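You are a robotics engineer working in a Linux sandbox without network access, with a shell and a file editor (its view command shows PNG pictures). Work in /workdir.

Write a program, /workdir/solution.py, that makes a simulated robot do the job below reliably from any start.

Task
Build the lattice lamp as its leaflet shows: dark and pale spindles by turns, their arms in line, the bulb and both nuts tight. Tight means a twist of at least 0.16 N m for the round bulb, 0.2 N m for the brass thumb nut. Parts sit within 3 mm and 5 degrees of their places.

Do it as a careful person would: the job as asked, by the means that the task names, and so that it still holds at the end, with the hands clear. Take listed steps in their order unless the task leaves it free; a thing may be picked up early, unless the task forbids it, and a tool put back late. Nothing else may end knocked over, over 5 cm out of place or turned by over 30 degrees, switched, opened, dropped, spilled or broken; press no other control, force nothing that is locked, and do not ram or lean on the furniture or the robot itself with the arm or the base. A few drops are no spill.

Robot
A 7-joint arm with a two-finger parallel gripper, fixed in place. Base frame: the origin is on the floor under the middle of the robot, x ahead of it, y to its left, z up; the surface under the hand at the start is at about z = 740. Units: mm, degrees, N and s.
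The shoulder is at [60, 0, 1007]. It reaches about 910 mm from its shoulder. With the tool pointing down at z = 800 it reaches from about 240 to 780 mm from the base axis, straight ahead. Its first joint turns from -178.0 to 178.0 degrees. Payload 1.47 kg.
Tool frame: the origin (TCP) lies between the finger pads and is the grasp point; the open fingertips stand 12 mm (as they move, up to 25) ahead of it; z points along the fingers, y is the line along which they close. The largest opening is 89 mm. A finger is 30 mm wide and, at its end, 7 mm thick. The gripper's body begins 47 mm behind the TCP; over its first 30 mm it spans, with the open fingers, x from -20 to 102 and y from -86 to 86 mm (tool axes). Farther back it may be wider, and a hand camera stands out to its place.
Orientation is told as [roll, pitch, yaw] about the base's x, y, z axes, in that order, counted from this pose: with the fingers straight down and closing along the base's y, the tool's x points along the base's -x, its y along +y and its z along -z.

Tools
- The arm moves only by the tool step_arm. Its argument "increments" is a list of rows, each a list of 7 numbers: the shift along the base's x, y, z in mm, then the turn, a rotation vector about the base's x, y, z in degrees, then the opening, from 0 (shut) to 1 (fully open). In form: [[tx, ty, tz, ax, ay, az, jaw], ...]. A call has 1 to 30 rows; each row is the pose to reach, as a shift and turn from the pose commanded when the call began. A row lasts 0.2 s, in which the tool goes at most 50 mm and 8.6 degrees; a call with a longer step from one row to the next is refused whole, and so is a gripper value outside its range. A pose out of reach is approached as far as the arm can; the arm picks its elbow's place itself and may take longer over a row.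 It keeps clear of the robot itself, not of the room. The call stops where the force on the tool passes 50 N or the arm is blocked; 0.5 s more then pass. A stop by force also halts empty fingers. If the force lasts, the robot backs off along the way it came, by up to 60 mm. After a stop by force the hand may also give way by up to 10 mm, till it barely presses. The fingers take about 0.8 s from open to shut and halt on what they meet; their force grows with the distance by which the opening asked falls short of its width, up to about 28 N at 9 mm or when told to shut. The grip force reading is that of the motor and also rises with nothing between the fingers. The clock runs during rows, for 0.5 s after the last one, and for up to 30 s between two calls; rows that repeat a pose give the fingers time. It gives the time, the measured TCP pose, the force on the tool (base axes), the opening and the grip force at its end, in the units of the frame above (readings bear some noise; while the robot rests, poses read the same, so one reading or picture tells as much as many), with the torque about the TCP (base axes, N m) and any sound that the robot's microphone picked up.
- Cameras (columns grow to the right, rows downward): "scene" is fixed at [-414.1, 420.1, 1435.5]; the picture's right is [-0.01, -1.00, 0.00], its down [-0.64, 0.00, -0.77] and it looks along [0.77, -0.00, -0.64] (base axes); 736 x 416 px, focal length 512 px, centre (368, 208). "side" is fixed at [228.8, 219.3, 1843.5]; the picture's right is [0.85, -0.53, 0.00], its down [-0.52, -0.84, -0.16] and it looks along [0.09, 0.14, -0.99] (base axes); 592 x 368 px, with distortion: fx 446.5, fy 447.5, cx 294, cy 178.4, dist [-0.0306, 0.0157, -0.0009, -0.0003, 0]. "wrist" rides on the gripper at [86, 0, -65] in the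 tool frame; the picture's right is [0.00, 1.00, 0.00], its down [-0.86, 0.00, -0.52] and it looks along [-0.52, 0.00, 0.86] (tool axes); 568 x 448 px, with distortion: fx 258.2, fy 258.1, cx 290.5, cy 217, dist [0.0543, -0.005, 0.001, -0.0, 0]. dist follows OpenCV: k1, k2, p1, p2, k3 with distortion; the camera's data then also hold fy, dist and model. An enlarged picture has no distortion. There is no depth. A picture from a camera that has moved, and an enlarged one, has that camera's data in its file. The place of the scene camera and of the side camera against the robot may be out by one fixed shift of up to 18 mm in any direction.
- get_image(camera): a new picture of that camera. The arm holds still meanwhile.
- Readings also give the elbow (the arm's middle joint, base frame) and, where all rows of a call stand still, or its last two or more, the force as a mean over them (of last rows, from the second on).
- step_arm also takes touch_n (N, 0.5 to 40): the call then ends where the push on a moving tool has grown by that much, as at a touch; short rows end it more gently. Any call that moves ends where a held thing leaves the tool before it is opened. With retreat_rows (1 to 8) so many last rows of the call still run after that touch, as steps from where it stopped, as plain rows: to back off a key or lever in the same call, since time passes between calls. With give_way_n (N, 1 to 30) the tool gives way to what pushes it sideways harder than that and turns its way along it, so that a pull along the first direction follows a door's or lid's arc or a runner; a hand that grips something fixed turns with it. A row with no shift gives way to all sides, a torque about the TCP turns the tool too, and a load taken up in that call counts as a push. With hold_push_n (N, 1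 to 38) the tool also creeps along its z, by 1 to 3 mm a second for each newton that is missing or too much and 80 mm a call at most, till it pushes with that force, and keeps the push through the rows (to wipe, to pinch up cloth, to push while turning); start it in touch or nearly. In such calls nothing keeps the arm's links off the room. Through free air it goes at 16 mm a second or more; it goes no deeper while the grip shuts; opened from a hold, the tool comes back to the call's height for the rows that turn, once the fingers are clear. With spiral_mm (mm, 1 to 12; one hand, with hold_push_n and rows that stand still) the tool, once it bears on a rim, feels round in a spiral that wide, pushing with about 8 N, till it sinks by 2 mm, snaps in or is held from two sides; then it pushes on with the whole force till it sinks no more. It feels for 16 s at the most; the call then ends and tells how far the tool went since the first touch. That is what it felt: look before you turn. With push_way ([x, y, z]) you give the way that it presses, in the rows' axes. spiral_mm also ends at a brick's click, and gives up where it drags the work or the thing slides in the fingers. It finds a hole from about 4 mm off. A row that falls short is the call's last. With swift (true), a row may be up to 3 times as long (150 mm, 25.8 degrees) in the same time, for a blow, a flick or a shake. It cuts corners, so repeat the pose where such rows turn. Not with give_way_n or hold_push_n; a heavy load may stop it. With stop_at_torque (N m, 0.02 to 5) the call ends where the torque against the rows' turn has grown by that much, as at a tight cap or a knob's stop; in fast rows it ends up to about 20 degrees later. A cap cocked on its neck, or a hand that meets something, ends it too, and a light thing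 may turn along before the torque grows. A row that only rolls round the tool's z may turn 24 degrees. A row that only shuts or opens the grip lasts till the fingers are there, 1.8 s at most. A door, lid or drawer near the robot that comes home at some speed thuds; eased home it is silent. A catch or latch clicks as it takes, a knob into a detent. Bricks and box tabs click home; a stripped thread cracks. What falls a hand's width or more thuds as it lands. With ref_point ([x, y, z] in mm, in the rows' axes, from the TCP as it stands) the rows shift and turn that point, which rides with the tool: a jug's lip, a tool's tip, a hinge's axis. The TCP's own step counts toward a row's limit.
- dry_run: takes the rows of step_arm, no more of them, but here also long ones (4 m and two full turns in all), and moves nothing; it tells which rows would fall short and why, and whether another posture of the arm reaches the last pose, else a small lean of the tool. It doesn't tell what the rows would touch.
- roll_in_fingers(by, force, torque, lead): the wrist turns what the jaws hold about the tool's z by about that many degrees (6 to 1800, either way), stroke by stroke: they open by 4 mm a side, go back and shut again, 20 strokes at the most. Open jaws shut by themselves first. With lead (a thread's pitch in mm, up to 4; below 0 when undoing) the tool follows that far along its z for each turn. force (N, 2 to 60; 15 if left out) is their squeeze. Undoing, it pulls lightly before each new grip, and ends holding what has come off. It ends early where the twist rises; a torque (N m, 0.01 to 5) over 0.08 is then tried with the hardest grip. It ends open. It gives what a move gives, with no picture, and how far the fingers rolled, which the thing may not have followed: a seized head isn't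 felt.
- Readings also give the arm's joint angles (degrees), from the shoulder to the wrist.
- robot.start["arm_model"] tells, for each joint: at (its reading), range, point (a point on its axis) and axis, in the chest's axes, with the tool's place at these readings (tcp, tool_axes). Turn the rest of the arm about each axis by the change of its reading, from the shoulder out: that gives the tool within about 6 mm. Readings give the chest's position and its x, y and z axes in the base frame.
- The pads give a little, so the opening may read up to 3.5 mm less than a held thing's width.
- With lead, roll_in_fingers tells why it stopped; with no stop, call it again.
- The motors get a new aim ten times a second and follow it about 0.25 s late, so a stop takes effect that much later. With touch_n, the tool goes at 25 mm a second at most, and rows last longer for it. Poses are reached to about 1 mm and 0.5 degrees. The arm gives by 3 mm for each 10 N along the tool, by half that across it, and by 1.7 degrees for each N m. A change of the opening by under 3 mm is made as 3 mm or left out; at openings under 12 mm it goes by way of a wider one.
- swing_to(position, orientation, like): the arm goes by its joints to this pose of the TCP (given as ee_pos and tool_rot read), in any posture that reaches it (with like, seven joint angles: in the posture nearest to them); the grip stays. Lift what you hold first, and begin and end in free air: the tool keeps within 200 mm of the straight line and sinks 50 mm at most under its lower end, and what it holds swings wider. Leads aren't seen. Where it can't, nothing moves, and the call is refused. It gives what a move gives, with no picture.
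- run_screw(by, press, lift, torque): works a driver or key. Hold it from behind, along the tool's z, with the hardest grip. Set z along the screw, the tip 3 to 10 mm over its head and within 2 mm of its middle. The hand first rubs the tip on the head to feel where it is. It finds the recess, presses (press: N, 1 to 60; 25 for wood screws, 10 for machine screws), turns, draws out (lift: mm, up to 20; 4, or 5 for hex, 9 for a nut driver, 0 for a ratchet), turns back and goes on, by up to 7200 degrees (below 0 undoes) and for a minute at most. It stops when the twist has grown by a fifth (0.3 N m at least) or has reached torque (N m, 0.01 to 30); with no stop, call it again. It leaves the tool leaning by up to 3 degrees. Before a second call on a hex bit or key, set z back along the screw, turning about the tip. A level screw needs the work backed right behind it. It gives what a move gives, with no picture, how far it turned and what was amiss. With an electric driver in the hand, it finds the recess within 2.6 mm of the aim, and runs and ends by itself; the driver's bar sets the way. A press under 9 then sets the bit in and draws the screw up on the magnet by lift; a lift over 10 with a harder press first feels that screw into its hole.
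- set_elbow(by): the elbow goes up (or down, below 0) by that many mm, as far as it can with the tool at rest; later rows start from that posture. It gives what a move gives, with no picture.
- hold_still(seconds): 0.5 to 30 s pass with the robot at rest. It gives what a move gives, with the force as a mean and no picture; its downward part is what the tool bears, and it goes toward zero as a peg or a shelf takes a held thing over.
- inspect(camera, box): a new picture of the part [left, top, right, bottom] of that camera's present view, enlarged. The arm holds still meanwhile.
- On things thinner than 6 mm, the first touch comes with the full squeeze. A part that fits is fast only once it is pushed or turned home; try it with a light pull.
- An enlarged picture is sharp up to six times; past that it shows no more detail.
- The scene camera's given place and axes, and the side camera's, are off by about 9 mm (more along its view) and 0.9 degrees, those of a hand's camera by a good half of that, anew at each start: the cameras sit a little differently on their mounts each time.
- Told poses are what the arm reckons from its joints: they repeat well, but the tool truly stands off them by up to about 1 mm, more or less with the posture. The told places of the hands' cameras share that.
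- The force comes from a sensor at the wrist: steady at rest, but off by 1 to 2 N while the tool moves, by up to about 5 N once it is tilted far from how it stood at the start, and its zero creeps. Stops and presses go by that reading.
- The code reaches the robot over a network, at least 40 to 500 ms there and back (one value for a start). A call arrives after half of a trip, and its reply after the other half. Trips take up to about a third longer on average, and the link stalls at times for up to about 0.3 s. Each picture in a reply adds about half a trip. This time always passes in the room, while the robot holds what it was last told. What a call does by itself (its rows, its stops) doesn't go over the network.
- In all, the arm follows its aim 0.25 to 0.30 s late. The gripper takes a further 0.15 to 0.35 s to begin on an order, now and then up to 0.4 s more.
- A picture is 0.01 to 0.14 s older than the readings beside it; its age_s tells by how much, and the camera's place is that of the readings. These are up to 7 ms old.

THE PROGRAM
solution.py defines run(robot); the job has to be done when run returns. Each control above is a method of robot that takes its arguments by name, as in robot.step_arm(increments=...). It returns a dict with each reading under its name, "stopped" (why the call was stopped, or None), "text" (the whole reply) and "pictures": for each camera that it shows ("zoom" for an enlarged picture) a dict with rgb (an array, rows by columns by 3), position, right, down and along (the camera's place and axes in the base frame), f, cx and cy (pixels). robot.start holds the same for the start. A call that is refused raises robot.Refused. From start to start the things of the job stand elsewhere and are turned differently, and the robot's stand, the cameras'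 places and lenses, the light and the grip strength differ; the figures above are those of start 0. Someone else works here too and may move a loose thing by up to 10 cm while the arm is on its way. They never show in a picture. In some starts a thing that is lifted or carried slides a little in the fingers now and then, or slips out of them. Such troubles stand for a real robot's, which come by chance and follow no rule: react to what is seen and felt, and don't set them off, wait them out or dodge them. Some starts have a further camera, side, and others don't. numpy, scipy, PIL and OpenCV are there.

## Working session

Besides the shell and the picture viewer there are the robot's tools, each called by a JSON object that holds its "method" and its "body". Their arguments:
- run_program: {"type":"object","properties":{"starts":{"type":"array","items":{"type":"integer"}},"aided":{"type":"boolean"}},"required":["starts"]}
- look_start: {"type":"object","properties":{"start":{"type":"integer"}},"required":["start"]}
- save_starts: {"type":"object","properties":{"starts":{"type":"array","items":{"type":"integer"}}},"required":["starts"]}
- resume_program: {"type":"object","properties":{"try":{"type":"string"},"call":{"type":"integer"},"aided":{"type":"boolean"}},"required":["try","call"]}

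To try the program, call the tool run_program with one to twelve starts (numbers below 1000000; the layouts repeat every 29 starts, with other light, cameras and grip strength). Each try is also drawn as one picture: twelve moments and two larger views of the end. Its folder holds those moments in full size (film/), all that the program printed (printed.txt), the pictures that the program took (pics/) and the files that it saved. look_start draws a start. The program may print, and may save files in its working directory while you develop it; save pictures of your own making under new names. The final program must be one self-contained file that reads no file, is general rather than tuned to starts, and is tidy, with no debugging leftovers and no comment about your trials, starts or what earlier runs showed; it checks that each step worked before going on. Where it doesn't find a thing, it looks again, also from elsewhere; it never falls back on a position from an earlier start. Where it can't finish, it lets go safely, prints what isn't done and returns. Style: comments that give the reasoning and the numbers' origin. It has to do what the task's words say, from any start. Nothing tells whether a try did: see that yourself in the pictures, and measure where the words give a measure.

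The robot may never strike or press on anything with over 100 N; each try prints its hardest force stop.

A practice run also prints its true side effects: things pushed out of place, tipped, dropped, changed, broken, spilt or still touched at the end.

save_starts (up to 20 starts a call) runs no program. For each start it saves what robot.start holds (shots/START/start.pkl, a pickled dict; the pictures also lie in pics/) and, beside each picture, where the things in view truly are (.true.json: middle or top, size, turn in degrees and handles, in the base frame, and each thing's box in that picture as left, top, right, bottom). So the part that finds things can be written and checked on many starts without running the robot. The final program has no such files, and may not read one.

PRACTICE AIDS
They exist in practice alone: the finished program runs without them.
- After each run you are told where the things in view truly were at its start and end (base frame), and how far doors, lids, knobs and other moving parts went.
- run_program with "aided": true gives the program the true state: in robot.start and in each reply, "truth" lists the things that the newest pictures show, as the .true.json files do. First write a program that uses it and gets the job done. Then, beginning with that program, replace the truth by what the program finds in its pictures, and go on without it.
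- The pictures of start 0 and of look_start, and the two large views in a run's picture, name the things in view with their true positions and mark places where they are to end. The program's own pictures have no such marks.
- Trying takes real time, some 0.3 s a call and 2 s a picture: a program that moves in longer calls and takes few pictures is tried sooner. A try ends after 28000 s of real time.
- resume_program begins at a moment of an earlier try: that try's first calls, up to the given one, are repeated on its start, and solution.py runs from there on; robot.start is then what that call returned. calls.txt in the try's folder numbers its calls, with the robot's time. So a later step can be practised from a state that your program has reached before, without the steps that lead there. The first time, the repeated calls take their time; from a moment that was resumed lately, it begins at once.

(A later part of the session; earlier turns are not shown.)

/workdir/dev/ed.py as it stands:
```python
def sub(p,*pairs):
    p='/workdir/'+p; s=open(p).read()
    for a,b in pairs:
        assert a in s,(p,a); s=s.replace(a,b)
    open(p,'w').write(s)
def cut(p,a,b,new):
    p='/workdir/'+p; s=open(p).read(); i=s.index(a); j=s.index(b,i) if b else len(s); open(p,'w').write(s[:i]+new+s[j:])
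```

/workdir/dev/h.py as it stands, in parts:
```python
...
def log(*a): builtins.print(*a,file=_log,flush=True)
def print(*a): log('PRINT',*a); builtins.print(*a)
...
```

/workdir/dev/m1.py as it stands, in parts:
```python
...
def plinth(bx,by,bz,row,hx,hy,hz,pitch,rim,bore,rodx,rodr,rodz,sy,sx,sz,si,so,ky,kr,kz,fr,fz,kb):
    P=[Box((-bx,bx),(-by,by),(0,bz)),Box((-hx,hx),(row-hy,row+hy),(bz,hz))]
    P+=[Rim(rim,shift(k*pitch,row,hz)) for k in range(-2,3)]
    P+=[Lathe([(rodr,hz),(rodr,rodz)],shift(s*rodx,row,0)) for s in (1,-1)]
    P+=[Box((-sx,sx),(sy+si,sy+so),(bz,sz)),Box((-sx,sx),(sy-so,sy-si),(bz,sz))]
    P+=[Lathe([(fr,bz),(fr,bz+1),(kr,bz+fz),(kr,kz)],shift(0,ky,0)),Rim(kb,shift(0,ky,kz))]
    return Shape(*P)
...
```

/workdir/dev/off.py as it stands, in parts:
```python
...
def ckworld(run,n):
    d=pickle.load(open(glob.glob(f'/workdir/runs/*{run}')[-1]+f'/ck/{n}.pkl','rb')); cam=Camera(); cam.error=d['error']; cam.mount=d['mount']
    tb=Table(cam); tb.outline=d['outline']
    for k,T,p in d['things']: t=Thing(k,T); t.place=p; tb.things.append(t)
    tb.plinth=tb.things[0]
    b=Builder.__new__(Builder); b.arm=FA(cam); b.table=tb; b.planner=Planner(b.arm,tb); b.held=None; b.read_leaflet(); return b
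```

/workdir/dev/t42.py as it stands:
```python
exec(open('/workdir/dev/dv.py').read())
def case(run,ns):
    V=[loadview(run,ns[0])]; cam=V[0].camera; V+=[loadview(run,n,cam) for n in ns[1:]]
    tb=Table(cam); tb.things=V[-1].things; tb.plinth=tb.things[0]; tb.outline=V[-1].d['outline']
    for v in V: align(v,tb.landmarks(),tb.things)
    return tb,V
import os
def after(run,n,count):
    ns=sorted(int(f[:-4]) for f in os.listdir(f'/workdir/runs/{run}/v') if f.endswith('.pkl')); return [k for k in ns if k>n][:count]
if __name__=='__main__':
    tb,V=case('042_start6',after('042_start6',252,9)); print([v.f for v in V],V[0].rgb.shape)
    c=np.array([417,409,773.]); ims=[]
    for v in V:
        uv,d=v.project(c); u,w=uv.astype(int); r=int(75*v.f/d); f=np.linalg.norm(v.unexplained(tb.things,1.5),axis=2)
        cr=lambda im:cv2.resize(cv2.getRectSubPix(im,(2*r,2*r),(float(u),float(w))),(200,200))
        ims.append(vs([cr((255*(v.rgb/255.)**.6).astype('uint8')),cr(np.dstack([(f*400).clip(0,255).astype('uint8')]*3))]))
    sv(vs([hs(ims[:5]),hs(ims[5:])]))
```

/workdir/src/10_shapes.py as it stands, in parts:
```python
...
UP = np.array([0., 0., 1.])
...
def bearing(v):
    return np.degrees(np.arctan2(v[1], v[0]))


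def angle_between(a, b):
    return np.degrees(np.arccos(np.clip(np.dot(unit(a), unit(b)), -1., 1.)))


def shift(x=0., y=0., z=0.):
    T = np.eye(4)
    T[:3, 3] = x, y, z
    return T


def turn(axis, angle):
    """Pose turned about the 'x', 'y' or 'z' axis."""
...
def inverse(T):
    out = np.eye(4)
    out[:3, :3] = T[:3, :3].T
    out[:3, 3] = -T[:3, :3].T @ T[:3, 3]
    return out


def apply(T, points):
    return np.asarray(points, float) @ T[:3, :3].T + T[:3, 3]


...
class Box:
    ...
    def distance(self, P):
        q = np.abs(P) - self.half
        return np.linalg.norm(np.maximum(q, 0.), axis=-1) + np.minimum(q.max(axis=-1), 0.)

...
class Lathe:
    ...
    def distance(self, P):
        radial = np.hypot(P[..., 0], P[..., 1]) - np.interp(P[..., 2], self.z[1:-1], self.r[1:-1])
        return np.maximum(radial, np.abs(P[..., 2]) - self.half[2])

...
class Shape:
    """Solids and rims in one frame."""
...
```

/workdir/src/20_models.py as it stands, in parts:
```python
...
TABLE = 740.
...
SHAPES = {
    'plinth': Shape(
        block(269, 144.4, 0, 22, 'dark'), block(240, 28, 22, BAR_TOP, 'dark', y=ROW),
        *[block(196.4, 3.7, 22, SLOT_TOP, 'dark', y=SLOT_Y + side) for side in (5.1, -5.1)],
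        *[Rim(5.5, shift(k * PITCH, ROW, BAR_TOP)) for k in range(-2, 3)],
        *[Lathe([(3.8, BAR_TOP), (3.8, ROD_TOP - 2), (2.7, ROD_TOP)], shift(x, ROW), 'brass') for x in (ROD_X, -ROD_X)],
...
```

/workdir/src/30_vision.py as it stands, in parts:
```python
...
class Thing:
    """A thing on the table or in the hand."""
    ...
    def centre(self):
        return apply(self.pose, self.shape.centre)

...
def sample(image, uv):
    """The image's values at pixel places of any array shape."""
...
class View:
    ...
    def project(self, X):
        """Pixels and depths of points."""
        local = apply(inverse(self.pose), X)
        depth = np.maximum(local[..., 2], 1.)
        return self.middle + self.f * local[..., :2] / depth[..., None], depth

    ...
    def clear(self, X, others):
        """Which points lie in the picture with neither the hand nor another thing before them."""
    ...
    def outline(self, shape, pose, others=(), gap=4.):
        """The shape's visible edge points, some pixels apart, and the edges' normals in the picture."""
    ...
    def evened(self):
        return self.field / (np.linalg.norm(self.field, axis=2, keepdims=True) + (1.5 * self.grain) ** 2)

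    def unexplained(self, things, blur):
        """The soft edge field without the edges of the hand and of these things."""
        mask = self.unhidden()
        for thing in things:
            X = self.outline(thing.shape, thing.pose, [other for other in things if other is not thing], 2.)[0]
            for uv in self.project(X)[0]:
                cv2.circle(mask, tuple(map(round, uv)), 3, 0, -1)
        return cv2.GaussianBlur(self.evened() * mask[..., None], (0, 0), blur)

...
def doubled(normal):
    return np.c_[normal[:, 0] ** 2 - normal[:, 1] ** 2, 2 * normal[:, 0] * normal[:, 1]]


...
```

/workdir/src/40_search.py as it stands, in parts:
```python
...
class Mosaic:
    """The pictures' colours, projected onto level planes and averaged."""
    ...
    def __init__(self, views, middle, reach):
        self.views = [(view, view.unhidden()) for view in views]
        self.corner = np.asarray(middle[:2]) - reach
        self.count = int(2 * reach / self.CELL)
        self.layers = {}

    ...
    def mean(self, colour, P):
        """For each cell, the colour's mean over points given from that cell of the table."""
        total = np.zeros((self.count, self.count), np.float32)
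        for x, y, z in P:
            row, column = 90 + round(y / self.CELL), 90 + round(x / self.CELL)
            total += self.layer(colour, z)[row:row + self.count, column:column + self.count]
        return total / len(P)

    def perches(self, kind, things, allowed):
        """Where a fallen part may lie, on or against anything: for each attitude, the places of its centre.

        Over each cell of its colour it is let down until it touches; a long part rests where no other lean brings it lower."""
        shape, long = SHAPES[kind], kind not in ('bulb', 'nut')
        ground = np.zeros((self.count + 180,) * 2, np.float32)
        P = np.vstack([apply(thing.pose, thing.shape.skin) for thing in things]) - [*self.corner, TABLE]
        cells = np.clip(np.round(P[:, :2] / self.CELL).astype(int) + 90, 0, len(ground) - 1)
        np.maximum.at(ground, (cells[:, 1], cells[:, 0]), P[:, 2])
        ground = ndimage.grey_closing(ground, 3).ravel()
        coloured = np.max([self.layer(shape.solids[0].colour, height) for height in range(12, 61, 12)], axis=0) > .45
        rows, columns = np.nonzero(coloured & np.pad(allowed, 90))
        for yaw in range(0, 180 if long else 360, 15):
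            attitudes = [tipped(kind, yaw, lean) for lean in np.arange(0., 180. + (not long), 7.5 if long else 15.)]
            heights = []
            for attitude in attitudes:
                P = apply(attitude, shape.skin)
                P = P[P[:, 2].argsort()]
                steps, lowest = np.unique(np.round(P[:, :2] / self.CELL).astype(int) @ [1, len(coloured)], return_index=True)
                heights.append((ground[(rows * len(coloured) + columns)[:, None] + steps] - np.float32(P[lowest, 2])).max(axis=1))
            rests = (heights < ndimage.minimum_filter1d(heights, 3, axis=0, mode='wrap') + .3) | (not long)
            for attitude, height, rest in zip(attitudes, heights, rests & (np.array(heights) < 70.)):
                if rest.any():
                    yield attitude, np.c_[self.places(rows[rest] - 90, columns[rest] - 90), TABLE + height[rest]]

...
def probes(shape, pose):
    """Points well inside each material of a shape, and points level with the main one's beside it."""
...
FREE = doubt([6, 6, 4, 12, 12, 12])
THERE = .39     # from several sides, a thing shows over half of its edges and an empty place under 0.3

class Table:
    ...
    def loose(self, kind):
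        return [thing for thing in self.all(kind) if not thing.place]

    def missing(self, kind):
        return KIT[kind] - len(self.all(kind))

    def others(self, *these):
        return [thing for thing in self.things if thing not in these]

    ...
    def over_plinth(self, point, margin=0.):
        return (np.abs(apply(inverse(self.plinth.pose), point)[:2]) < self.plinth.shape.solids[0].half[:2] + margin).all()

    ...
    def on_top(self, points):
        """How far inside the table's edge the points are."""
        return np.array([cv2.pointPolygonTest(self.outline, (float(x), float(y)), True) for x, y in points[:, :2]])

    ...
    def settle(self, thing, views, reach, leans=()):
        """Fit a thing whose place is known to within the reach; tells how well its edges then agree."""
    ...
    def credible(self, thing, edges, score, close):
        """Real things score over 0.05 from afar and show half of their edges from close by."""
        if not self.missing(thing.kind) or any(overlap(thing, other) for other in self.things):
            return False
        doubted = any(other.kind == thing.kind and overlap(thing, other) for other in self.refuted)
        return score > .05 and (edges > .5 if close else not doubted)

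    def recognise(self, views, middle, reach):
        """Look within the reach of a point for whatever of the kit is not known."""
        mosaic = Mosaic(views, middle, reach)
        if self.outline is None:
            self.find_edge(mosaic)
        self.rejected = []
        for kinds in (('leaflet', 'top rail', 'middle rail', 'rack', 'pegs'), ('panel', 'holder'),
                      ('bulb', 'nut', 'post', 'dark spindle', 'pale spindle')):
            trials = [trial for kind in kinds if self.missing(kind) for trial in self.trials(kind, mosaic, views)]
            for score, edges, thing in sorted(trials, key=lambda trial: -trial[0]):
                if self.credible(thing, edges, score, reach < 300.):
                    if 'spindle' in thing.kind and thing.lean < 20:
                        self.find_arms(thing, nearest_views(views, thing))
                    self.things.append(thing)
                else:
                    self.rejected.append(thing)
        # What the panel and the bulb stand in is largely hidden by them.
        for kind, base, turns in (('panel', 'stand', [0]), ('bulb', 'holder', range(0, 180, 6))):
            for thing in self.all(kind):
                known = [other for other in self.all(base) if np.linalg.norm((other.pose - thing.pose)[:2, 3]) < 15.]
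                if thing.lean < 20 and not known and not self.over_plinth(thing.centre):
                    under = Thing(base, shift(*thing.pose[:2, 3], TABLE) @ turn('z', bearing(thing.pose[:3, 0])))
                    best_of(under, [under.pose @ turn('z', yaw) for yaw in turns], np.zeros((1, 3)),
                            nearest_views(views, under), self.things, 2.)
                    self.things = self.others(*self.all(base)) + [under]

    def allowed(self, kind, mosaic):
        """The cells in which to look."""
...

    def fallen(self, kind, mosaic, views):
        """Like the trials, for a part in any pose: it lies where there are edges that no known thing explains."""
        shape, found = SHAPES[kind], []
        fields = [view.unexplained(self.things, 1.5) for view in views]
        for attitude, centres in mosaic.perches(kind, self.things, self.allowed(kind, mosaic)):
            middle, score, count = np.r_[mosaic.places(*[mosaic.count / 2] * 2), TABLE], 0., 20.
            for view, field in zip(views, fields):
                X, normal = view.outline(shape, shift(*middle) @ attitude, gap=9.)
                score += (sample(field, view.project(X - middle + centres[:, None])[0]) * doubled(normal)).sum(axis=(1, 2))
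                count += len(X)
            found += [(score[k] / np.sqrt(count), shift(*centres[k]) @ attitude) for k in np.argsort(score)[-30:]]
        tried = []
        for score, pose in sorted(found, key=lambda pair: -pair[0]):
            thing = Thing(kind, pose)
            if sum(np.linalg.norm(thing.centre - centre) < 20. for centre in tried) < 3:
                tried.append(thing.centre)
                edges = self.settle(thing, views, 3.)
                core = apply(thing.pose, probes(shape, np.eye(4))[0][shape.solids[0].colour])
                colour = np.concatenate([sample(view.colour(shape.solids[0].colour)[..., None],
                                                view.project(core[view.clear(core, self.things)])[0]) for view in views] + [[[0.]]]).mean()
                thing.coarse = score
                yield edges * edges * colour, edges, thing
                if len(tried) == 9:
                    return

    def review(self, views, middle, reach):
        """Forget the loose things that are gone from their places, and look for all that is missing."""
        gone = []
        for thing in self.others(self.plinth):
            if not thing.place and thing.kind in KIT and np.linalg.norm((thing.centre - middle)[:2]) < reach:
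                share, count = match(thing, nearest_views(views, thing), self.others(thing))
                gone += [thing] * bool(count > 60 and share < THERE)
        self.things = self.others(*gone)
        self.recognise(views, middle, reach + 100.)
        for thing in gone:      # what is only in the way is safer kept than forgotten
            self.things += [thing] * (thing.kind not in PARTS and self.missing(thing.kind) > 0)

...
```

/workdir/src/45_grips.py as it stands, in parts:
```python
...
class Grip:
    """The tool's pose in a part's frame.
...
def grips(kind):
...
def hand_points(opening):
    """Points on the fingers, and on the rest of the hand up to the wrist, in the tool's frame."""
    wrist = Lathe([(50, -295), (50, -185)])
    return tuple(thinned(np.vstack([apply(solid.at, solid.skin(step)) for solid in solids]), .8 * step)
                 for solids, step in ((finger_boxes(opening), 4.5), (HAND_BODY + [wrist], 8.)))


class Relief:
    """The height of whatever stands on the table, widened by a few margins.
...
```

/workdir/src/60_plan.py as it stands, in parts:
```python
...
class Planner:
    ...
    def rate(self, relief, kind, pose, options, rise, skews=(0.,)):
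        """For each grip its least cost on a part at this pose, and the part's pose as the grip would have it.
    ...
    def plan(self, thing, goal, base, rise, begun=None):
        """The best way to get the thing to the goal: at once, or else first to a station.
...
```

View /workdir/v/m.png

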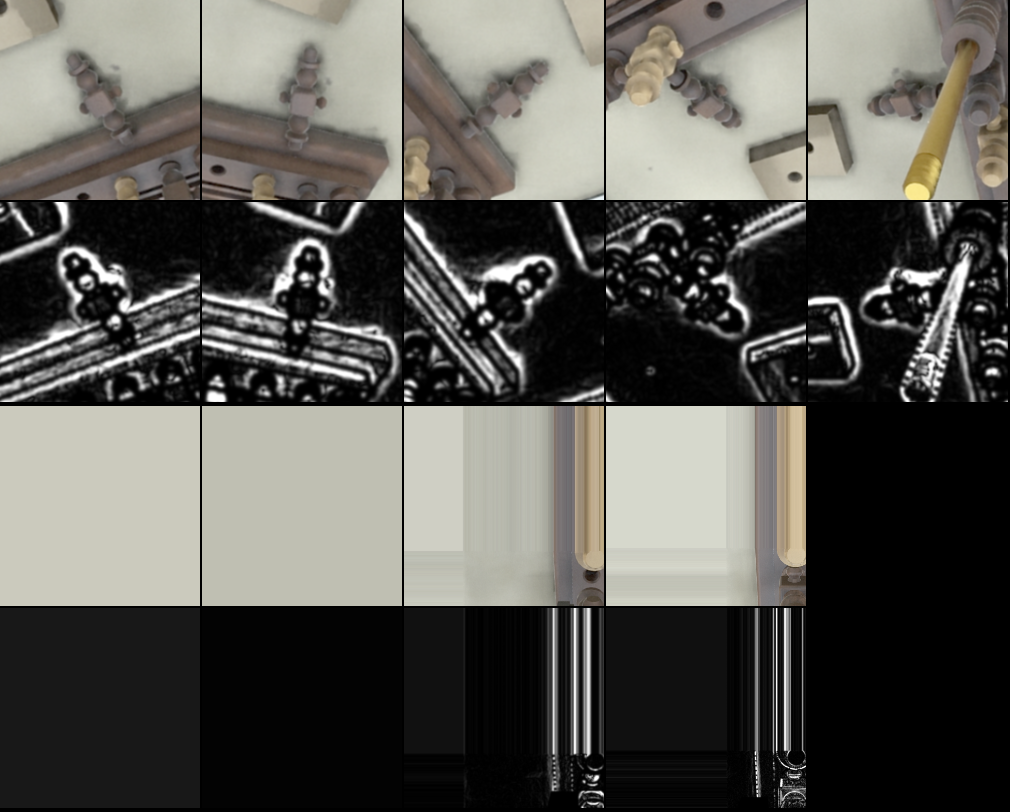

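```bash
cd /workdir; python3 - <<'EOF'
exec(open('dev/ed.py').read())
cut('src/40_search.py','    def fallen(self','    def review(self','''    def fallen(self, kind, mosaic, views):
        """Like the trials, for a part in any pose: it lies where there are edges that no known thing explains."""
        shape, found, tried = SHAPES[kind], [], []
        fields = [view.unexplained(self.things, BLUR) for view in views[-5:]]
        for attitude, centres in mosaic.perches(kind, self.things, self.allowed(kind, mosaic)):
            score, count = 0., 20.
            for view, field in zip(views[-5:], fields):
                X, normal = view.outline(Shape.of(shape), shift(*mosaic.middle) @ attitude, gap=9.)
                seen = sample(field, view.project(X - mosaic.middle + centres[:, None])[0])
                score += (seen * np.c_[doubled(normal), np.full(len(X), MAG)]).sum(axis=(1, 2))
                count += len(X)
            found += [(score[k] / np.sqrt(count), shift(*centres[k]) @ attitude) for k in np.argsort(score)[-30:]]
        for score, pose in sorted(found, key=lambda pair: -pair[0]):
            thing = Thing(kind, pose)
            if len(tried) < 9 and sum(np.linalg.norm(thing.centre - centre) < 20. for centre in tried) < 3:
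                tried.append(thing.centre)
                edges = self.settle(thing, views, 3.)
                thing.coarse = score
                yield edges * edges * self.tint(thing, views), edges, thing

    def tint(self, thing, views):
        """How much of the thing shows its main colour."""
        colour = thing.shape.solids[0].colour
        core = apply(thing.pose, probes(thing.shape, np.eye(4))[0][colour])
        seen = [sample(view.colour(colour)[..., None], view.project(core[view.clear(core, self.things)])[0]) for view in views]
        return np.vstack(seen + [[0.]]).mean()

'''.replace('Shape.of(shape)','shape'))
sub('src/40_search.py',('''        self.corner = np.asarray(middle[:2]) - reach
''','''        self.middle, self.corner = np.r_[middle[:2], TABLE], np.asarray(middle[:2]) - reach
'''),('THERE = .39','BLUR, MAG = 1.5, 0.\nTHERE = .39'))
sub('src/30_vision.py',('''        return cv2.GaussianBlur(self.evened() * mask[..., None], (0, 0), blur)''','''        field = self.evened() * mask[..., None]
        return cv2.GaussianBlur(np.dstack([field, np.linalg.norm(field, axis=2)]), (0, 0), blur)'''))
EOF
cat > dev/t45.py <<'EOF'
__name__='x'; sys_argv=None; exec(open('/workdir/dev/t42.py').read())
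CASES=[('042_start6',252,9,'dark spindle',(361,370,760),(417,409,773)),('042_start10',476,5,'post',(329,444,760),(261,457,763)),('042_start10',311,5,'dark spindle',(507,394,760),(544,393,758)),('042_start1',226,5,'dark spindle',(380,505,760),(386,417,749))]
for run,n,c,kind,spot,true in CASES:
    tb,V=case(run,after(run,n,c)); m=Mosaic(V,np.array(spot),240.)
    t0=time.time(); PP=list(m.perches(kind,tb.things,tb.allowed(kind,m))); print(run,kind,'perches',len(PP),sum(len(p[1]) for p in PP),f'{time.time()-t0:.1f}s'); m.perches=lambda *a:PP
    for BLUR,MAG in eval(sys.argv[1]):
        t0=time.time(); R=list(tb.fallen(kind,m,V))
        print(f'  {BLUR} {MAG} {time.time()-t0:.0f}s',' '.join(f"{'*' if np.linalg.norm(t.centre-true)<3 and e>.45 else ''}{t.coarse:.1f}/{e:.2f}" for s,e,t in R))
EOF
python3 dev/t45.py "[(1.5,0),(2.5,0),(1.5,.4),(2.5,.3)]"
```

```text
042_start6 dark spindle perches 288 211766 1.3s
  1.5 0 22s 1.5/0.33 1.5/0.28 1.5/0.28 1.4/0.22 1.3/0.19 1.3/0.14 1.3/0.20 1.2/0.14 1.1/0.15
  2.5 0 24s 1.4/0.22 1.3/0.28 1.3/0.22 1.2/0.33 1.2/0.19 1.2/0.22 1.0/0.14 1.0/0.14 0.9/0.15
  1.5 0.4 23s 7.1/0.33 *6.8/0.53 6.5/0.28 5.9/0.22 5.7/0.22 5.2/0.23 5.1/0.23 5.1/0.26 5.1/0.20
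  2.5 0.3 22s 5.3/0.33 *5.1/0.53 5.0/0.28 4.8/0.22 4.4/0.20 4.4/0.22 3.9/0.23 3.9/0.19 3.8/0.23
042_start10 post perches 288 108465 0.6s
  1.5 0 9s *5.6/0.72 *4.1/0.72 3.3/0.35 2.9/0.33 2.8/0.33 2.5/0.35 2.5/0.32 2.0/0.35 1.9/0.25
  2.5 0 9s *4.6/0.72 *3.9/0.72 *3.1/0.72 2.4/0.31 2.4/0.33 2.3/0.33 2.1/0.32 2.1/0.35 1.8/0.35
  1.5 0.4 9s *11.6/0.72 *10.0/0.72 9.0/0.35 7.9/0.36 7.3/0.33 7.3/0.35 7.1/0.33 6.7/0.35 6.1/0.25
  2.5 0.3 9s *8.9/0.72 *8.3/0.72 *7.3/0.72 6.1/0.36 5.6/0.33 5.6/0.35 5.4/0.32 5.4/0.35 4.9/0.28
042_start10 dark spindle perches 288 201966 1.2s
  1.5 0 21s *4.4/0.60 *4.3/0.60 *3.7/0.60 2.0/0.17 1.7/0.21 1.6/0.18 1.6/0.20 1.5/0.29 1.5/0.20
  2.5 0 20s *3.6/0.60 *3.4/0.60 *3.2/0.60 1.6/0.23 1.5/0.21 1.5/0.17 1.3/0.20 1.3/0.20 1.3/0.29
  1.5 0.4 19s *12.9/0.60 *12.7/0.60 *11.9/0.60 8.8/0.23 8.5/0.21 8.0/0.22 7.4/0.29 7.3/0.26 7.0/0.27
  2.5 0.3 22s *9.8/0.60 *9.6/0.60 *9.3/0.60 6.8/0.23 6.6/0.21 6.3/0.22 5.6/0.29 5.6/0.29 5.3/0.27
042_start1 dark spindle perches 288 188934 1.1s
  1.5 0 22s *6.4/0.58 *5.7/0.58 *4.0/0.58 1.9/0.25 1.8/0.20 1.5/0.19 1.5/0.18 1.4/0.19 1.4/0.19
  2.5 0 22s *5.1/0.58 *4.6/0.58 *3.6/0.58 1.9/0.25 1.4/0.20 1.3/0.18 1.2/0.24 1.2/0.21 1.1/0.19
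  1.5 0.4 21s *15.7/0.58 *14.8/0.58 *12.9/0.58 8.6/0.25 7.4/0.22 7.2/0.17 7.0/0.19 7.0/0.19 6.8/0.19
  2.5 0.3 20s *11.9/0.58 *11.2/0.58 *10.2/0.58 6.9/0.25 5.6/0.22 5.4/0.17 5.3/0.19 5.2/0.18 5.1/0.21
```

```bash
cd /workdir; grep -n "def fallen" -A32 src/40_search.py; cat > dev/t46.py <<'EOF'
__name__='x'; exec(open('/workdir/dev/t42.py').read())
run,n,c,kind,spot,true=('042_start6',252,9,'dark spindle',(361,370,760),(417,409,773))
tb,V=case(run,after(run,n,c)); m=Mosaic(V,np.array(spot),240.)
for A,C in m.perches(kind,tb.things,tb.allowed(kind,m)):
    d=np.linalg.norm((C-true)[:,:2],axis=1)
    if d.min()<2.2 and 60<angle_between(A[:3,2],UP)<120: print(round(bearing(A[:3,2])),round(angle_between(A[:3,2],UP)),C[d.argmin()],end='; ')
t=Thing(kind,np.eye(4)); 
for s,e,t in tb.fallen(kind,m,V):
    if e>.45: print('\nfound',t.centre,t.lean,bearing(t.pose[:3,2]),t.pose[2,0]); break
t0=time.time(); X,nn=V[0].outline(t.shape,t.pose,gap=9.); print(len(X),time.time()-t0)
EOF
python3 dev/t46.py
```

```text
344:    def fallen(self, kind, mosaic, views):
345-        """Like the trials, for a part in any pose: it lies where there are edges that no known thing explains."""
346-        shape, found, tried = SHAPES[kind], [], []
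347-        fields = [view.unexplained(self.things, BLUR) for view in views[-5:]]
348-        for attitude, centres in mosaic.perches(kind, self.things, self.allowed(kind, mosaic)):
349-            score, count = 0., 20.
350-            for view, field in zip(views[-5:], fields):
351-                X, normal = view.outline(shape, shift(*mosaic.middle) @ attitude, gap=9.)
352-                seen = sample(field, view.project(X - mosaic.middle + centres[:, None])[0])
353-                score += (seen * np.c_[doubled(normal), np.full(len(X), MAG)]).sum(axis=(1, 2))
354-                count += len(X)
355-            found += [(score[k] / np.sqrt(count), shift(*centres[k]) @ attitude) for k in np.argsort(score)[-30:]]
356-        for score, pose in sorted(found, key=lambda pair: -pair[0]):
357-            thing = Thing(kind, pose)
358-            if len(tried) < 9 and sum(np.linalg.norm(thing.centre - centre) < 20. for centre in tried) < 3:
359-                tried.append(thing.centre)
360-                edges = self.settle(thing, views, 3.)
361-                thing.coarse = score
362-                yield edges * edges * self.tint(thing, views), edges, thing
363-
364-    def tint(self, thing, views):
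365-        """How much of the thing shows its main colour."""
366-        colour = thing.shape.solids[0].colour
367-        core = apply(thing.pose, probes(thing.shape, np.eye(4))[0][colour])
368-        seen = [sample(view.colour(colour)[..., None], view.project(core[view.clear(core, self.things)])[0]) for view in views]
369-        return np.vstack(seen + [[0.]]).mean()
370-
371-    def review(self, views, middle, reach):
372-        """Forget the loose things that are gone from their places, and look for all that is missing."""
373-        gone = []
374-        for thing in self.others(self.plinth):
375-            if not thing.place and thing.kind in KIT and np.linalg.norm((thing.centre - middle)[:2]) < reach:
376-                share, count = match(thing, nearest_views(views, thing), self.others(thing))
15 120 [415. 409. 785.]; 30 105 [418.   409.   779.75]; 45 105 [418.   409.   781.23]; 45 112 [418.   409.   781.19]; 60 105 [418.  409.  780.4]; 60 112 [415.  409.  781.2]; 75 105 [418.  409.  777.7]; 90 105 [418.   409.   777.71]; 105 90 [418.   409.   770.49]; 120 75 [418.  409.  777.8]; 120 90 [415.   409.   770.49]; 120 105 [418.   409.   777.74]; 171 0.004469871520996094
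```

```bash
cd /workdir; python3 - <<'EOF'
exec(open('dev/ed.py').read())
sub('src/40_search.py',('''        P = np.vstack([apply(thing.pose, thing.shape.skin) for thing in things]) - [*self.corner, TABLE]
''','''        P = np.vstack([apply(thing.pose, thing.shape.skin) for thing in things]) - [*self.corner, TABLE]
        P = P[P[:, 2] < 50.]        # what is higher may overhang
'''),('np.array(heights) < 70.','np.array(heights) < 56.'),
('''                X, normal = view.outline(shape, shift(*mosaic.middle) @ attitude, gap=9.)
''','''                X, normal = view.outline(shape, shift(*mosaic.middle) @ attitude, gap=9.)
                X, normal = X[::len(X) // 45 + 1], normal[::len(X) // 45 + 1]
'''))
EOF
python3 dev/t45.py "[(1.5,0),(2,.3),(2.5,.3),(3,.3)]"; python3 dev/t46.py
```

```text
042_start6 dark spindle perches 288 199823 1.4s
  1.5 0 14s *2.0/0.53 *1.6/0.53 *1.3/0.53 0.9/0.18 0.7/0.20 0.7/0.22 0.7/0.23 0.7/0.20 0.7/0.21
  2 0.3 14s *3.9/0.53 *3.6/0.53 *3.4/0.53 2.3/0.22 2.2/0.18 2.2/0.24 2.1/0.23 2.0/0.23 2.0/0.22
  2.5 0.3 14s *3.6/0.53 *3.4/0.53 *3.3/0.53 2.2/0.22 2.1/0.24 2.1/0.18 2.1/0.23 2.0/0.25 1.9/0.17
  3 0.3 14s *3.4/0.53 *3.2/0.53 *3.1/0.53 2.2/0.20 2.1/0.24 2.1/0.23 2.0/0.18 1.9/0.25 1.9/0.17
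042_start10 post perches 288 116735 0.6s
  1.5 0 8s *3.4/0.72 *2.2/0.72 *2.2/0.72 1.8/0.25 1.8/0.33 1.7/0.25 1.5/0.24 1.5/0.33 1.5/0.33
  2 0.3 8s *5.8/0.72 *5.0/0.72 *4.8/0.72 3.8/0.25 3.6/0.25 3.5/0.24 3.5/0.33 3.4/0.33 3.4/0.30
  2.5 0.3 8s *5.4/0.72 *4.9/0.72 *4.7/0.72 3.6/0.25 3.4/0.25 3.4/0.25 3.4/0.30 3.4/0.33 3.3/0.33
  3 0.3 8s *5.2/0.72 *4.8/0.72 *4.6/0.72 3.4/0.25 3.3/0.30 3.3/0.25 3.3/0.25 3.3/0.33 3.2/0.30
042_start10 dark spindle perches 288 201678 1.4s
  1.5 0 14s *1.9/0.60 *1.9/0.60 *1.8/0.60 1.2/0.20 1.1/0.17 1.1/0.29 1.1/0.20 1.0/0.16 1.0/0.18
  2 0.3 14s *4.7/0.60 *4.6/0.60 *4.6/0.60 3.3/0.23 3.2/0.21 3.1/0.29 3.0/0.19 3.0/0.20 2.9/0.29
  2.5 0.3 14s *4.5/0.60 *4.4/0.60 *4.4/0.60 3.2/0.23 3.2/0.21 3.0/0.29 3.0/0.19 2.9/0.20 2.8/0.29
  3 0.3 15s *4.3/0.60 *4.2/0.60 *4.2/0.60 3.1/0.23 3.1/0.21 2.9/0.22 2.9/0.29 2.8/0.20 2.7/0.28
042_start1 dark spindle perches 288 181156 1.3s
  1.5 0 15s *2.6/0.58 *2.6/0.58 *1.9/0.58 1.2/0.18 1.1/0.17 1.1/0.19 1.1/0.19 1.1/0.14 1.0/0.15
  2 0.3 14s *5.5/0.58 *5.4/0.58 *4.9/0.58 3.1/0.25 2.9/0.22 2.9/0.18 2.8/0.18 2.7/0.19 2.7/0.21
  2.5 0.3 13s *5.2/0.58 *5.1/0.58 *4.8/0.58 3.1/0.25 2.9/0.22 2.7/0.17 2.7/0.18 2.7/0.21 2.7/0.19
  3 0.3 13s *4.9/0.58 *4.9/0.58 *4.6/0.58 3.1/0.25 2.8/0.22 2.7/0.21 2.7/0.19 2.6/0.18 2.5/0.20
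0 75 [418.   409.   777.81]; 0 98 [415.   409.   775.41]; 0 105 [418.  409.  780.9]; 15 105 [418.   409.   777.71]; 30 105 [418.   409.   779.75]; 45 105 [418.   409.   781.23]; 45 112 [418.   409.   781.19]; 60 105 [418.  409.  780.4]; 60 112 [415.  409.  781.2]; 75 105 [418.  409.  777.7]; 90 105 [418.   409.   777.71]; 105 90 [418.   409.   770.49]; 120 90 [418.   409.   770.49]; 135 90 [418.   409.   770.48]; 150 68 [415.   409.   785.15]; 150 105 [415.   409.   781.52]; 150 112 [418.   409.   781.27]; 165 112 [418.   409.   781.28]; 
found [417.32 407.81 772.73] 89.85465224529031 134.00178260634647 0.002996239268484718
185 0.005267620086669922
```

```bash
cd /workdir; python3 - <<'EOF'
exec(open('dev/ed.py').read())
sub('src/40_search.py',('BLUR, MAG = 1.5, 0.\n',''),('self.things, BLUR)','self.things)'),('np.full(len(X), MAG)','np.full(len(X), .3)'),
("np.arange(0., 180. + (not long), 7.5 if long else 15.)","(np.arange(-90., 90., 7.5) if long else range(0, 181, 15))"),
('''            trials = [trial for kind in kinds if self.missing(kind) for trial in self.trials(kind, mosaic, views)]
''','''            finders = [self.trials] + [self.fallen] * (close and 'bulb' in kinds)
            trials = [trial for kind in kinds if self.missing(kind) for finder in finders for trial in finder(kind, mosaic, views)]
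'''),
("self.credible(thing, edges, score, reach < 300.)","self.credible(thing, edges, score, close)"),
("        mosaic = Mosaic(views, middle, reach)\n        if self.outline","        mosaic, close = Mosaic(views, middle, reach), reach < 300.\n        if self.outline"),
("if len(tried) < 9 and sum(np.linalg.norm(thing.centre - centre) < 20. for centre in tried) < 3:","if len(tried) < 2 * self.missing(kind) + 4 and sum(np.linalg.norm(thing.centre - at) < 20. for at in tried) < 3:"),
("                thing.coarse = score\n",""),("for score, pose in sorted(found","for _, pose in sorted(found"),
('edges > .5 if close','edges > .47 if close'))
sub('src/30_vision.py',('def unexplained(self, things, blur):','def unexplained(self, things):'),('np.linalg.norm(field, axis=2)]), (0, 0), blur)','np.linalg.norm(field, axis=2)]), (0, 0), 2.)'),
('"""The soft edge field without the edges of the hand and of these things."""','"""The soft edge field, and its strength, without the edges of the hand and of these things."""'))
EOF
cat > dev/t47.py <<'EOF'
exec(open('/workdir/dev/off.py').read())
import os
def fall(b,kind,rng,where):
    "random resting pose near a point"
    m=Mosaic([],where,30.); m.layer=lambda c,h:np.ones((m.count+180,)*2)
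    al=np.zeros((m.count,)*2,bool); al[10,10]=True
    P=[shift(*C[0])@A for A,C in m.perches(kind,b.table.things,al)]
    P=[T for T in P if kind in('bulb','nut') or Thing(kind,T).lean>40]
    if not P: return None
    z=np.array([Thing(kind,T).centre[2] for T in P]); p=np.exp(-(z-z.min())/6.)
    return P[rng.choice(len(P),p=p/p.sum())]
def worlds(runs,names):
    for run in runs:
        for l in open(f'/workdir/runs/{run}/log.txt'):
            if l.startswith('CHECKPOINT') and 'BUILD' in l:
                name=l.split('BUILD ')[1].split(' t ')[0]
                if any(k in name for k in names): yield run,int(l.split()[1]),name
def sample_case(w,rng):
    run,n,name=w; b=ckworld(run,n); place=[p for p in b.places if p.name==name][0]
    L=b.table.loose(place.kind)
    if not L: return None
    t=L[rng.integers(len(L))]; b.table.things.remove(t)
    s=rng.random()**1.5; where=t.centre*(1-s)+s*b.table.plinth.centre+np.r_[rng.normal(0,40,2),0]
    if b.table.on_top(where[None])[0]<20: return None
    T=fall(b,t.kind,rng,where)
    if T is None: return None
    t.pose=T; b.table.things.append(t)
    return b,place,t
RUNS=['037_start32','037_start34','037_start36','037_start37','037_start58','038_start20','038_start21','038_start22','038_start23','038_start24','040_start25','040_start26','040_start28','040_start60']
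if __name__=='__main__':
    rng=np.random.default_rng(int(sys.argv[3])); W=list(worlds(RUNS,[sys.argv[1]])); bad=[]; N=0
    while N<int(sys.argv[2]):
        w=W[rng.integers(len(W))]; c=sample_case(w,rng)
        if not c: continue
        b,place,t=c; N+=1
        try: b.plan(place,[t])
        except Hitch:
            bad.append((w,t.pose,[k for k,o in enumerate(ckworld(*w[:2]).table.things) if not any(np.allclose(o.pose,q.pose) for q in b.table.things)][0]))
            near=sorted((round(float(o.shape.distance(apply(inverse(o.pose)@t.pose,t.shape.skin)).min())),o.kind) for o in b.table.others(t))[:2]
            print(w,t.centre.round(),round(t.lean),'r',round(np.linalg.norm(t.centre[:2]-[60,0])),'plinth',apply(inverse(b.table.plinth.pose),t.centre).round() if b.table.over_plinth(t.centre,40) else '',near,flush=True)
    print(len(bad),'of',N); pickle.dump(bad,open(f'/workdir/dev/bad_{sys.argv[1]}.pkl','wb'))
EOF
(timeout 500 python3 dev/t47.py post 120 1 > /tmp/a.txt 2>&1 &  timeout 500 python3 dev/t47.py spindle 120 2 > /tmp/b.txt 2>&1; wait); cut -c1-170 /tmp/a.txt /tmp/b.txt
```

```text
('038_start21', 411, 'upper right post') [ 509. -251.  773.] 90 r 515 plinth [49. 22. 35.] [(1, 'plinth'), (18, 'bulb')]
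('037_start58', 99, 'lower left post') [314. 401. 752.] 90 r 475 plinth [-92. -93.  12.] [(3, 'plinth'), (16, 'top rail')]
('038_start21', 382, 'upper left post') [ 511. -188.  795.] 75 r 489 plinth [-12.  24.  56.] [(-11, 'plinth'), (-6, 'bulb')]
('038_start24', 535, 'upper right post') [393. 326. 752.] 90 r 465 plinth [-40. 100.  12.] [(10, 'plinth'), (53, 'bulb')]
('037_start58', 346, 'upper left post') [340. 466. 791.] 82 r 544 plinth [-125.  -30.   52.] [(0, 'plinth'), (2, 'post')]
('038_start22', 153, 'lower right post') [323. 309. 752.] 90 r 406 plinth  [(6, 'top rail'), (14, 'pegs')]
('040_start25', 115, 'lower left post') [465. 220. 794.] 90 r 461 plinth [-76. -33.  55.] [(-2, 'plinth'), (62, 'top rail')]
('038_start22', 125, 'lower left post') [244. 284. 752.] 90 r 339 plinth  [(2, 'top rail'), (6, 'middle rail')]
('037_start37', 127, 'lower left post') [482. 123. 763.] 75 r 439 plinth [  14. -104.   23.] [(0, 'top rail'), (14, 'plinth')]
('038_start23', 127, 'lower left post') [528. 260. 784.] 75 r 536 plinth [ 0.  7. 44.] [(1, 'plinth'), (17, 'bulb')]
('040_start25', 392, 'upper right post') [503. 272. 772.] 90 r 520 plinth [-87.  31.  34.] [(0, 'plinth'), (36, 'post')]
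('040_start26', 175, 'lower right post') [475. 191. 752.] 90 r 457 plinth  [(7, 'pegs'), (8, 'post')]
('037_start58', 374, 'upper right post') [439. 426. 774.] 90 r 570 plinth [-30.  19.  35.] [(1, 'plinth'), (15, 'bulb')]
('038_start21', 382, 'upper left post') [ 509. -253.  772.] 90 r 515 plinth [53. 21. 34.] [(0, 'plinth'), (23, 'bulb')]
('040_start25', 392, 'upper right post') [629. 383. 753.] 90 r 686 plinth  [(1, 'leaflet'), (77, 'rack')]
('038_start24', 100, 'lower left post') [350. 444. 752.] 90 r 530 plinth  [(9, 'pegs'), (12, 'rack')]
('037_start34', 156, 'lower right post') [449. 437. 763.] 68 r 585 plinth [-148.   36.   22.] [(2, 'plinth'), (26, 'rack')]
('038_start21', 382, 'upper left post') [ 551. -204.  790.] 68 r 532 plinth [ 4. 64. 51.] [(0, 'plinth'), (9, 'bulb')]
('040_start60', 396, 'upper left post') [586. 156. 768.] 75 r 549 plinth  [(2, 'rack'), (10, 'dark spindle')]
('038_start21', 411, 'upper right post') [ 529. -214.  795.] 75 r 515 plinth [12. 42. 57.] [(-12, 'plinth'), (-4, 'bulb')]
('037_start34', 557, 'upper right post') [546. 349. 794.] 82 r 598 plinth [-18.  24.  53.] [(-11, 'plinth'), (-5, 'bulb')]
('038_start22', 125, 'lower left post') [343. 279. 760.] 75 r 397 plinth  [(1, 'top rail'), (22, 'pegs')]
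('037_start36', 498, 'upper left post') [257. 475. 764.] 90 r 515 plinth  [(0, 'pegs'), (23, 'rack')]
('037_start58', 99, 'lower left post') [235. 523. 764.] 90 r 552 plinth  [(0, 'pegs'), (40, 'middle rail')]
('037_start32', 379, 'upper left post') [505. -25. 793.] 82 r 446 plinth [-35. -15.  54.] [(0, 'plinth'), (3, 'pale spindle')]
('040_start28', 530, 'upper right post') [397. 596. 752.] 90 r 685 plinth  [(3, 'rack'), (50, 'dark spindle')]
('037_start37', 373, 'upper left post') [412. 373. 752.] 90 r 513 plinth  [(5, 'rack'), (6, 'pegs')]
('038_start21', 162, 'lower right post') [ 572. -182.  766.] 60 r 544 plinth [-19.  85.  26.] [(1, 'plinth'), (17, 'bulb')]
('038_start21', 129, 'lower left post') [ 474. -174.  792.] 90 r 449 plinth [-26. -12.  53.] [(0, 'plinth'), (22, 'bulb')]
('040_start28', 502, 'upper left post') [595. 371. 752.] 90 r 651 plinth [-30. 106.  12.] [(3, 'plinth'), (38, 'bulb')]
('037_start34', 156, 'lower right post') [588. 348. 796.] 60 r 632 plinth [16. 51. 55.] [(-7, 'plinth'), (-1, 'bulb')]
('037_start37', 155, 'lower right post') [593. 402. 792.] 90 r 668 plinth  [(2, 'leaflet'), (21, 'dark spindle')]
('037_start32', 130, 'lower left post') [483.  40. 793.] 90 r 424 plinth [-103.  -27.   54.] [(0, 'plinth'), (73, 'pegs')]
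('038_start22', 153, 'lower right post') [356. 342. 764.] 90 r 453 plinth  [(0, 'pegs'), (58, 'top rail')]
('038_start24', 100, 'lower left post') [475. 334. 796.] 52 r 533 plinth [22. 45. 55.] [(-10, 'plinth'), (-8, 'bulb')]
('037_start37', 400, 'upper right post') [540. 220. 781.] 75 r 528 plinth [-6.  8. 42.] [(0, 'plinth'), (18, 'bulb')]
('038_start24', 250, 'lower left post') [530. 317. 793.] 82 r 567 plinth [45. -8. 52.] [(0, 'plinth'), (28, 'bulb')]
37 of 120
('037_start34', 430, 'lower spindle 3') [421. 484. 794.] 60 r 604 plinth  [(-6, 'dark spindle'), (12, 'rack')]
('037_start58', 188, 'lower spindle 5') [313. 709. 749.] 90 r 753 plinth  [(10, 'rack'), (25, 'dark spindle')]
('040_start26', 311, 'lower spindle 2') [ 531. -391.  749.] 90 r 612 plinth  [(2, 'rack'), (29, 'stand')]
('040_start60', 480, 'upper spindle 1') [ 456. -131.  772.] 60 r 418 plinth [-40. -76.  33.] [(0, 'plinth'), (10, 'dark spindle')]
('037_start34', 457, 'lower spindle 2') [765.  10. 769.] 90 r 705 plinth  [(0, 'rack'), (14, 'pale spindle')]
('037_start37', 466, 'upper spindle 5') [ 760. -108.  749.] 90 r 709 plinth  [(9, 'holder'), (24, 'rack')]
('040_start28', 431, 'lower spindle 2') [532. 214. 795.] 68 r 519 plinth [ 37. -49.  55.] [(-6, 'pale spindle'), (2, 'plinth')]
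('040_start60', 324, 'lower spindle 2') [ 464. -144.  764.] 75 r 429 plinth [-33. -89.  25.] [(0, 'plinth'), (28, 'dark spindle')]
('040_start26', 539, 'upper spindle 1') [ 497. -488.  778.] 45 r 655 plinth  [(-3, 'pale spindle'), (1, 'rack')]
('040_start28', 431, 'lower spindle 2') [682. 118. 791.] 45 r 633 plinth  [(-4, 'pale spindle'), (5, 'rack')]
('038_start21', 469, 'upper spindle 1') [ 422. -512.  749.] 90 r 627 plinth  [(13, 'rack'), (14, 'holder')]
('037_start37', 494, 'upper spindle 1') [540. 109. 773.] 45 r 492 plinth [ 66. -76.  34.] [(0, 'plinth'), (6, 'dark spindle')]
('037_start36', 616, 'upper spindle 4') [328. 703. 749.] 90 r 752 plinth  [(64, 'dark spindle'), (84, 'rack')]
('037_start32', 279, 'lower spindle 3') [503.  56. 779.] 82 r 447 plinth [-116.   -5.   40.] [(3, 'plinth'), (12, 'post')]
('040_start60', 451, 'upper spindle 5') [ 462. -189.  749.] 90 r 445 plinth  [(5, 'rack'), (26, 'plinth')]
('037_start37', 494, 'upper spindle 1') [621. 142. 781.] 75 r 579 plinth [106.   2.  42.] [(1, 'plinth'), (15, 'post')]
('037_start34', 615, 'upper spindle 1') [588. 284. 790.] 90 r 600 plinth [55. -1. 49.] [(0, 'plinth'), (22, 'dark spindle')]
('037_start32', 248, 'lower spindle 4') [ 521. -320.  756.] 75 r 561 plinth  [(2, 'rack'), (26, 'pale spindle')]
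('040_start25', 234, 'lower spindle 4') [704. -77. 749.] 90 r 648 plinth  [(12, 'nut'), (12, 'rack')]
('038_start20', 457, 'upper spindle 5') [ 432. -339.  786.] 75 r 503 plinth [123. -13.  47.] [(1, 'plinth'), (6, 'post')]
('040_start28', 373, 'lower spindle 4') [610. 171. 791.] 75 r 576 plinth [123. -24.  50.] [(0, 'plinth'), (0, 'post')]
('038_start24', 437, 'lower spindle 2') [559. 214. 765.] 68 r 543 plinth [-12. -98.  25.] [(0, 'rack'), (9, 'plinth')]
('037_start36', 329, 'lower spindle 4') [481. 268. 789.] 90 r 499 plinth [51. -8. 49.] [(0, 'plinth'), (15, 'dark spindle')]
('040_start28', 587, 'upper spindle 1') [580. 327. 794.] 45 r 615 plinth [-9. 65. 54.] [(-4, 'plinth'), (6, 'bulb')]
('037_start37', 466, 'upper spindle 5') [559. 147. 795.] 90 r 520 plinth [ 56. -35.  55.] [(-7, 'dark spindle'), (0, 'pale spindle')]
('040_start26', 539, 'upper spindle 1') [ 414. -423.  749.] 90 r 552 plinth  [(4, 'rack'), (35, 'pale spindle')]
('038_start24', 408, 'lower spindle 3') [548. 356. 786.] 60 r 604 plinth [86.  4. 46.] [(0, 'plinth'), (13, 'post')]
('037_start37', 525, 'upper spindle 4') [639. 246. 749.] 90 r 629 plinth [52. 92.  9.] [(2, 'plinth'), (47, 'bulb')]
('037_start34', 430, 'lower spindle 3') [500. 403. 771.] 90 r 597 plinth [-86.  41.  31.] [(0, 'plinth'), (45, 'post')]
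('037_start58', 159, 'lower spindle 1') [363. 484. 771.] 90 r 572 plinth [-123.   -1.   31.] [(0, 'plinth'), (18, 'post')]
('038_start24', 594, 'upper spindle 1') [515. 198. 774.] 52 r 496 plinth [-53. -77.  34.] [(0, 'plinth'), (2, 'pale spindle')]
('040_start26', 340, 'lower spindle 3') [635. 269. 749.] 90 r 635 plinth  [(5, 'rack'), (75, 'dark spindle')]
('038_start24', 594, 'upper spindle 1') [512. 233. 794.] 75 r 508 plinth [-29. -50.  54.] [(-5, 'pale spindle'), (2, 'plinth')]
('037_start36', 673, 'upper spindle 2') [439. 319. 789.] 75 r 495 plinth [-15.  -2.  50.] [(0, 'plinth'), (11, 'pale spindle')]
('038_start24', 565, 'upper spindle 5') [553. 215. 763.] 82 r 537 plinth [-15. -93.  23.] [(0, 'rack'), (3, 'plinth')]
('040_start60', 324, 'lower spindle 2') [520. -61. 789.] 68 r 464 plinth [23. -7. 50.] [(-1, 'pale spindle'), (1, 'plinth')]
36 of 120
```

```bash
cd /workdir; cat > dev/t48.py <<'EOF'
__name__='x'; exec(open('/workdir/dev/t47.py').read())
def load(kind):
    for w,T,k in pickle.load(open(f'/workdir/dev/bad_{kind}.pkl','rb')):
        b=ckworld(*w[:2]); t=b.table.things[k]; t.pose=T
        if min(o.shape.distance(apply(inverse(o.pose)@t.pose,t.shape.skin)).min() for o in b.table.others(t))>-1.5 and t.centre[2]<TABLE+49: yield b,[p for p in b.places if p.name==w[2]][0],t
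def endgrip(kind,roll,tilt,aside,depth):
    L=2*SHAPES[kind].centre[2]; g=Grip((0,0,L/2),L,depth,tilt,aside=aside,final=False); g.gap=L+7
    g.tool=shift(z=L/2)@turn('z',roll)@turn('x',90)@shift(z=-L/2)@g.tool; return g
def sets(kind):
    S={}
    if kind=='post':
        S['end']=[endgrip(kind,0,0,a,d) for a in (-14,-7,0,7,14) for d in (0,6)]
        S['side']=[Grip((0,0,z),23.6,3,t,aside=a,final=False) for z in (31,40,49,58) for t in range(30,151,15) for a in (-12,0,12)]
        for g in S['side']: g.gap=29.6
    else:
        S['end']=[endgrip(kind,r,0,a,3) for a in (-11,-5,0,5,11) for r in range(-60,61,15)]
        S['side']=[Grip((0,0,z),16.6,3,t,h,aside=a,final=False) for z in (60,69) for t in range(30,121,15) for a in (-12,0,12) for h in range(30,151,30)]+[Grip((0,0,z),16.6,3,-t,h,aside=a,final=False) for z in (60,69) for t in range(30,121,15) for a in (-12,0,12) for h in range(30,151,30)]
        S['side']=[g for g in S['side'] if SHAPES[kind].distance(apply(g.tool,hand_points(17)[0])).min()>-.7]
        for g in S['side']: g.gap=22.6
        S['old']=grips(kind)
    S['old']=grips(kind)
    return S
if len(sys.argv)>1:
  for kind in sys.argv[1:]:
    n=0; tot=collections.Counter()
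    for b,place,t in load(kind):
        S=sets(t.kind); R=Relief(b.table.others(t)); r={k:b.planner.rate(R,t.kind,t.pose,G,50.,(0.,5.,-5.))[0].min() for k,G in S.items()}
        near=sorted((round(float(o.shape.distance(apply(inverse(o.pose)@t.pose,t.shape.skin)).min())),o.kind) for o in b.table.others(t))[:2]
        n+=1; ok=[k for k in r if np.isfinite(r[k])]; tot.update(ok+['any']*bool(ok))
        if not ok or 'old' in ok: print(ok,t.centre.round(),round(t.lean),'r',round(np.linalg.norm(t.centre[:2]-[60,0])),apply(inverse(b.table.plinth.pose),t.centre).round() if b.table.over_plinth(t.centre,40) else '',near,flush=True)
    print(kind,n,dict(tot))
EOF
(timeout 550 python3 dev/t48.py post > /tmp/a.txt 2>&1 &  timeout 550 python3 dev/t48.py spindle > /tmp/b.txt 2>&1; wait); cut -c1-150 /tmp/a.txt /tmp/b.txt
```

```text
[] [540. 220. 781.] 75 r 528 [-6.  8. 42.] [(0, 'plinth'), (18, 'bulb')]
post 24 {'side': 21, 'any': 23, 'end': 18}
[] [540. 109. 773.] 45 r 492 [ 66. -76.  34.] [(0, 'plinth'), (6, 'dark spindle')]
['end', 'side', 'old'] [ 432. -339.  786.] 75 r 503 [123. -13.  47.] [(1, 'plinth'), (6, 'post')]
['end', 'side', 'old'] [500. 403. 771.] 90 r 597 [-86.  41.  31.] [(0, 'plinth'), (45, 'post')]
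['side', 'old'] [635. 269. 749.] 90 r 635  [(5, 'rack'), (75, 'dark spindle')]
spindle 25 {'end': 18, 'any': 24, 'side': 20, 'old': 3}
```

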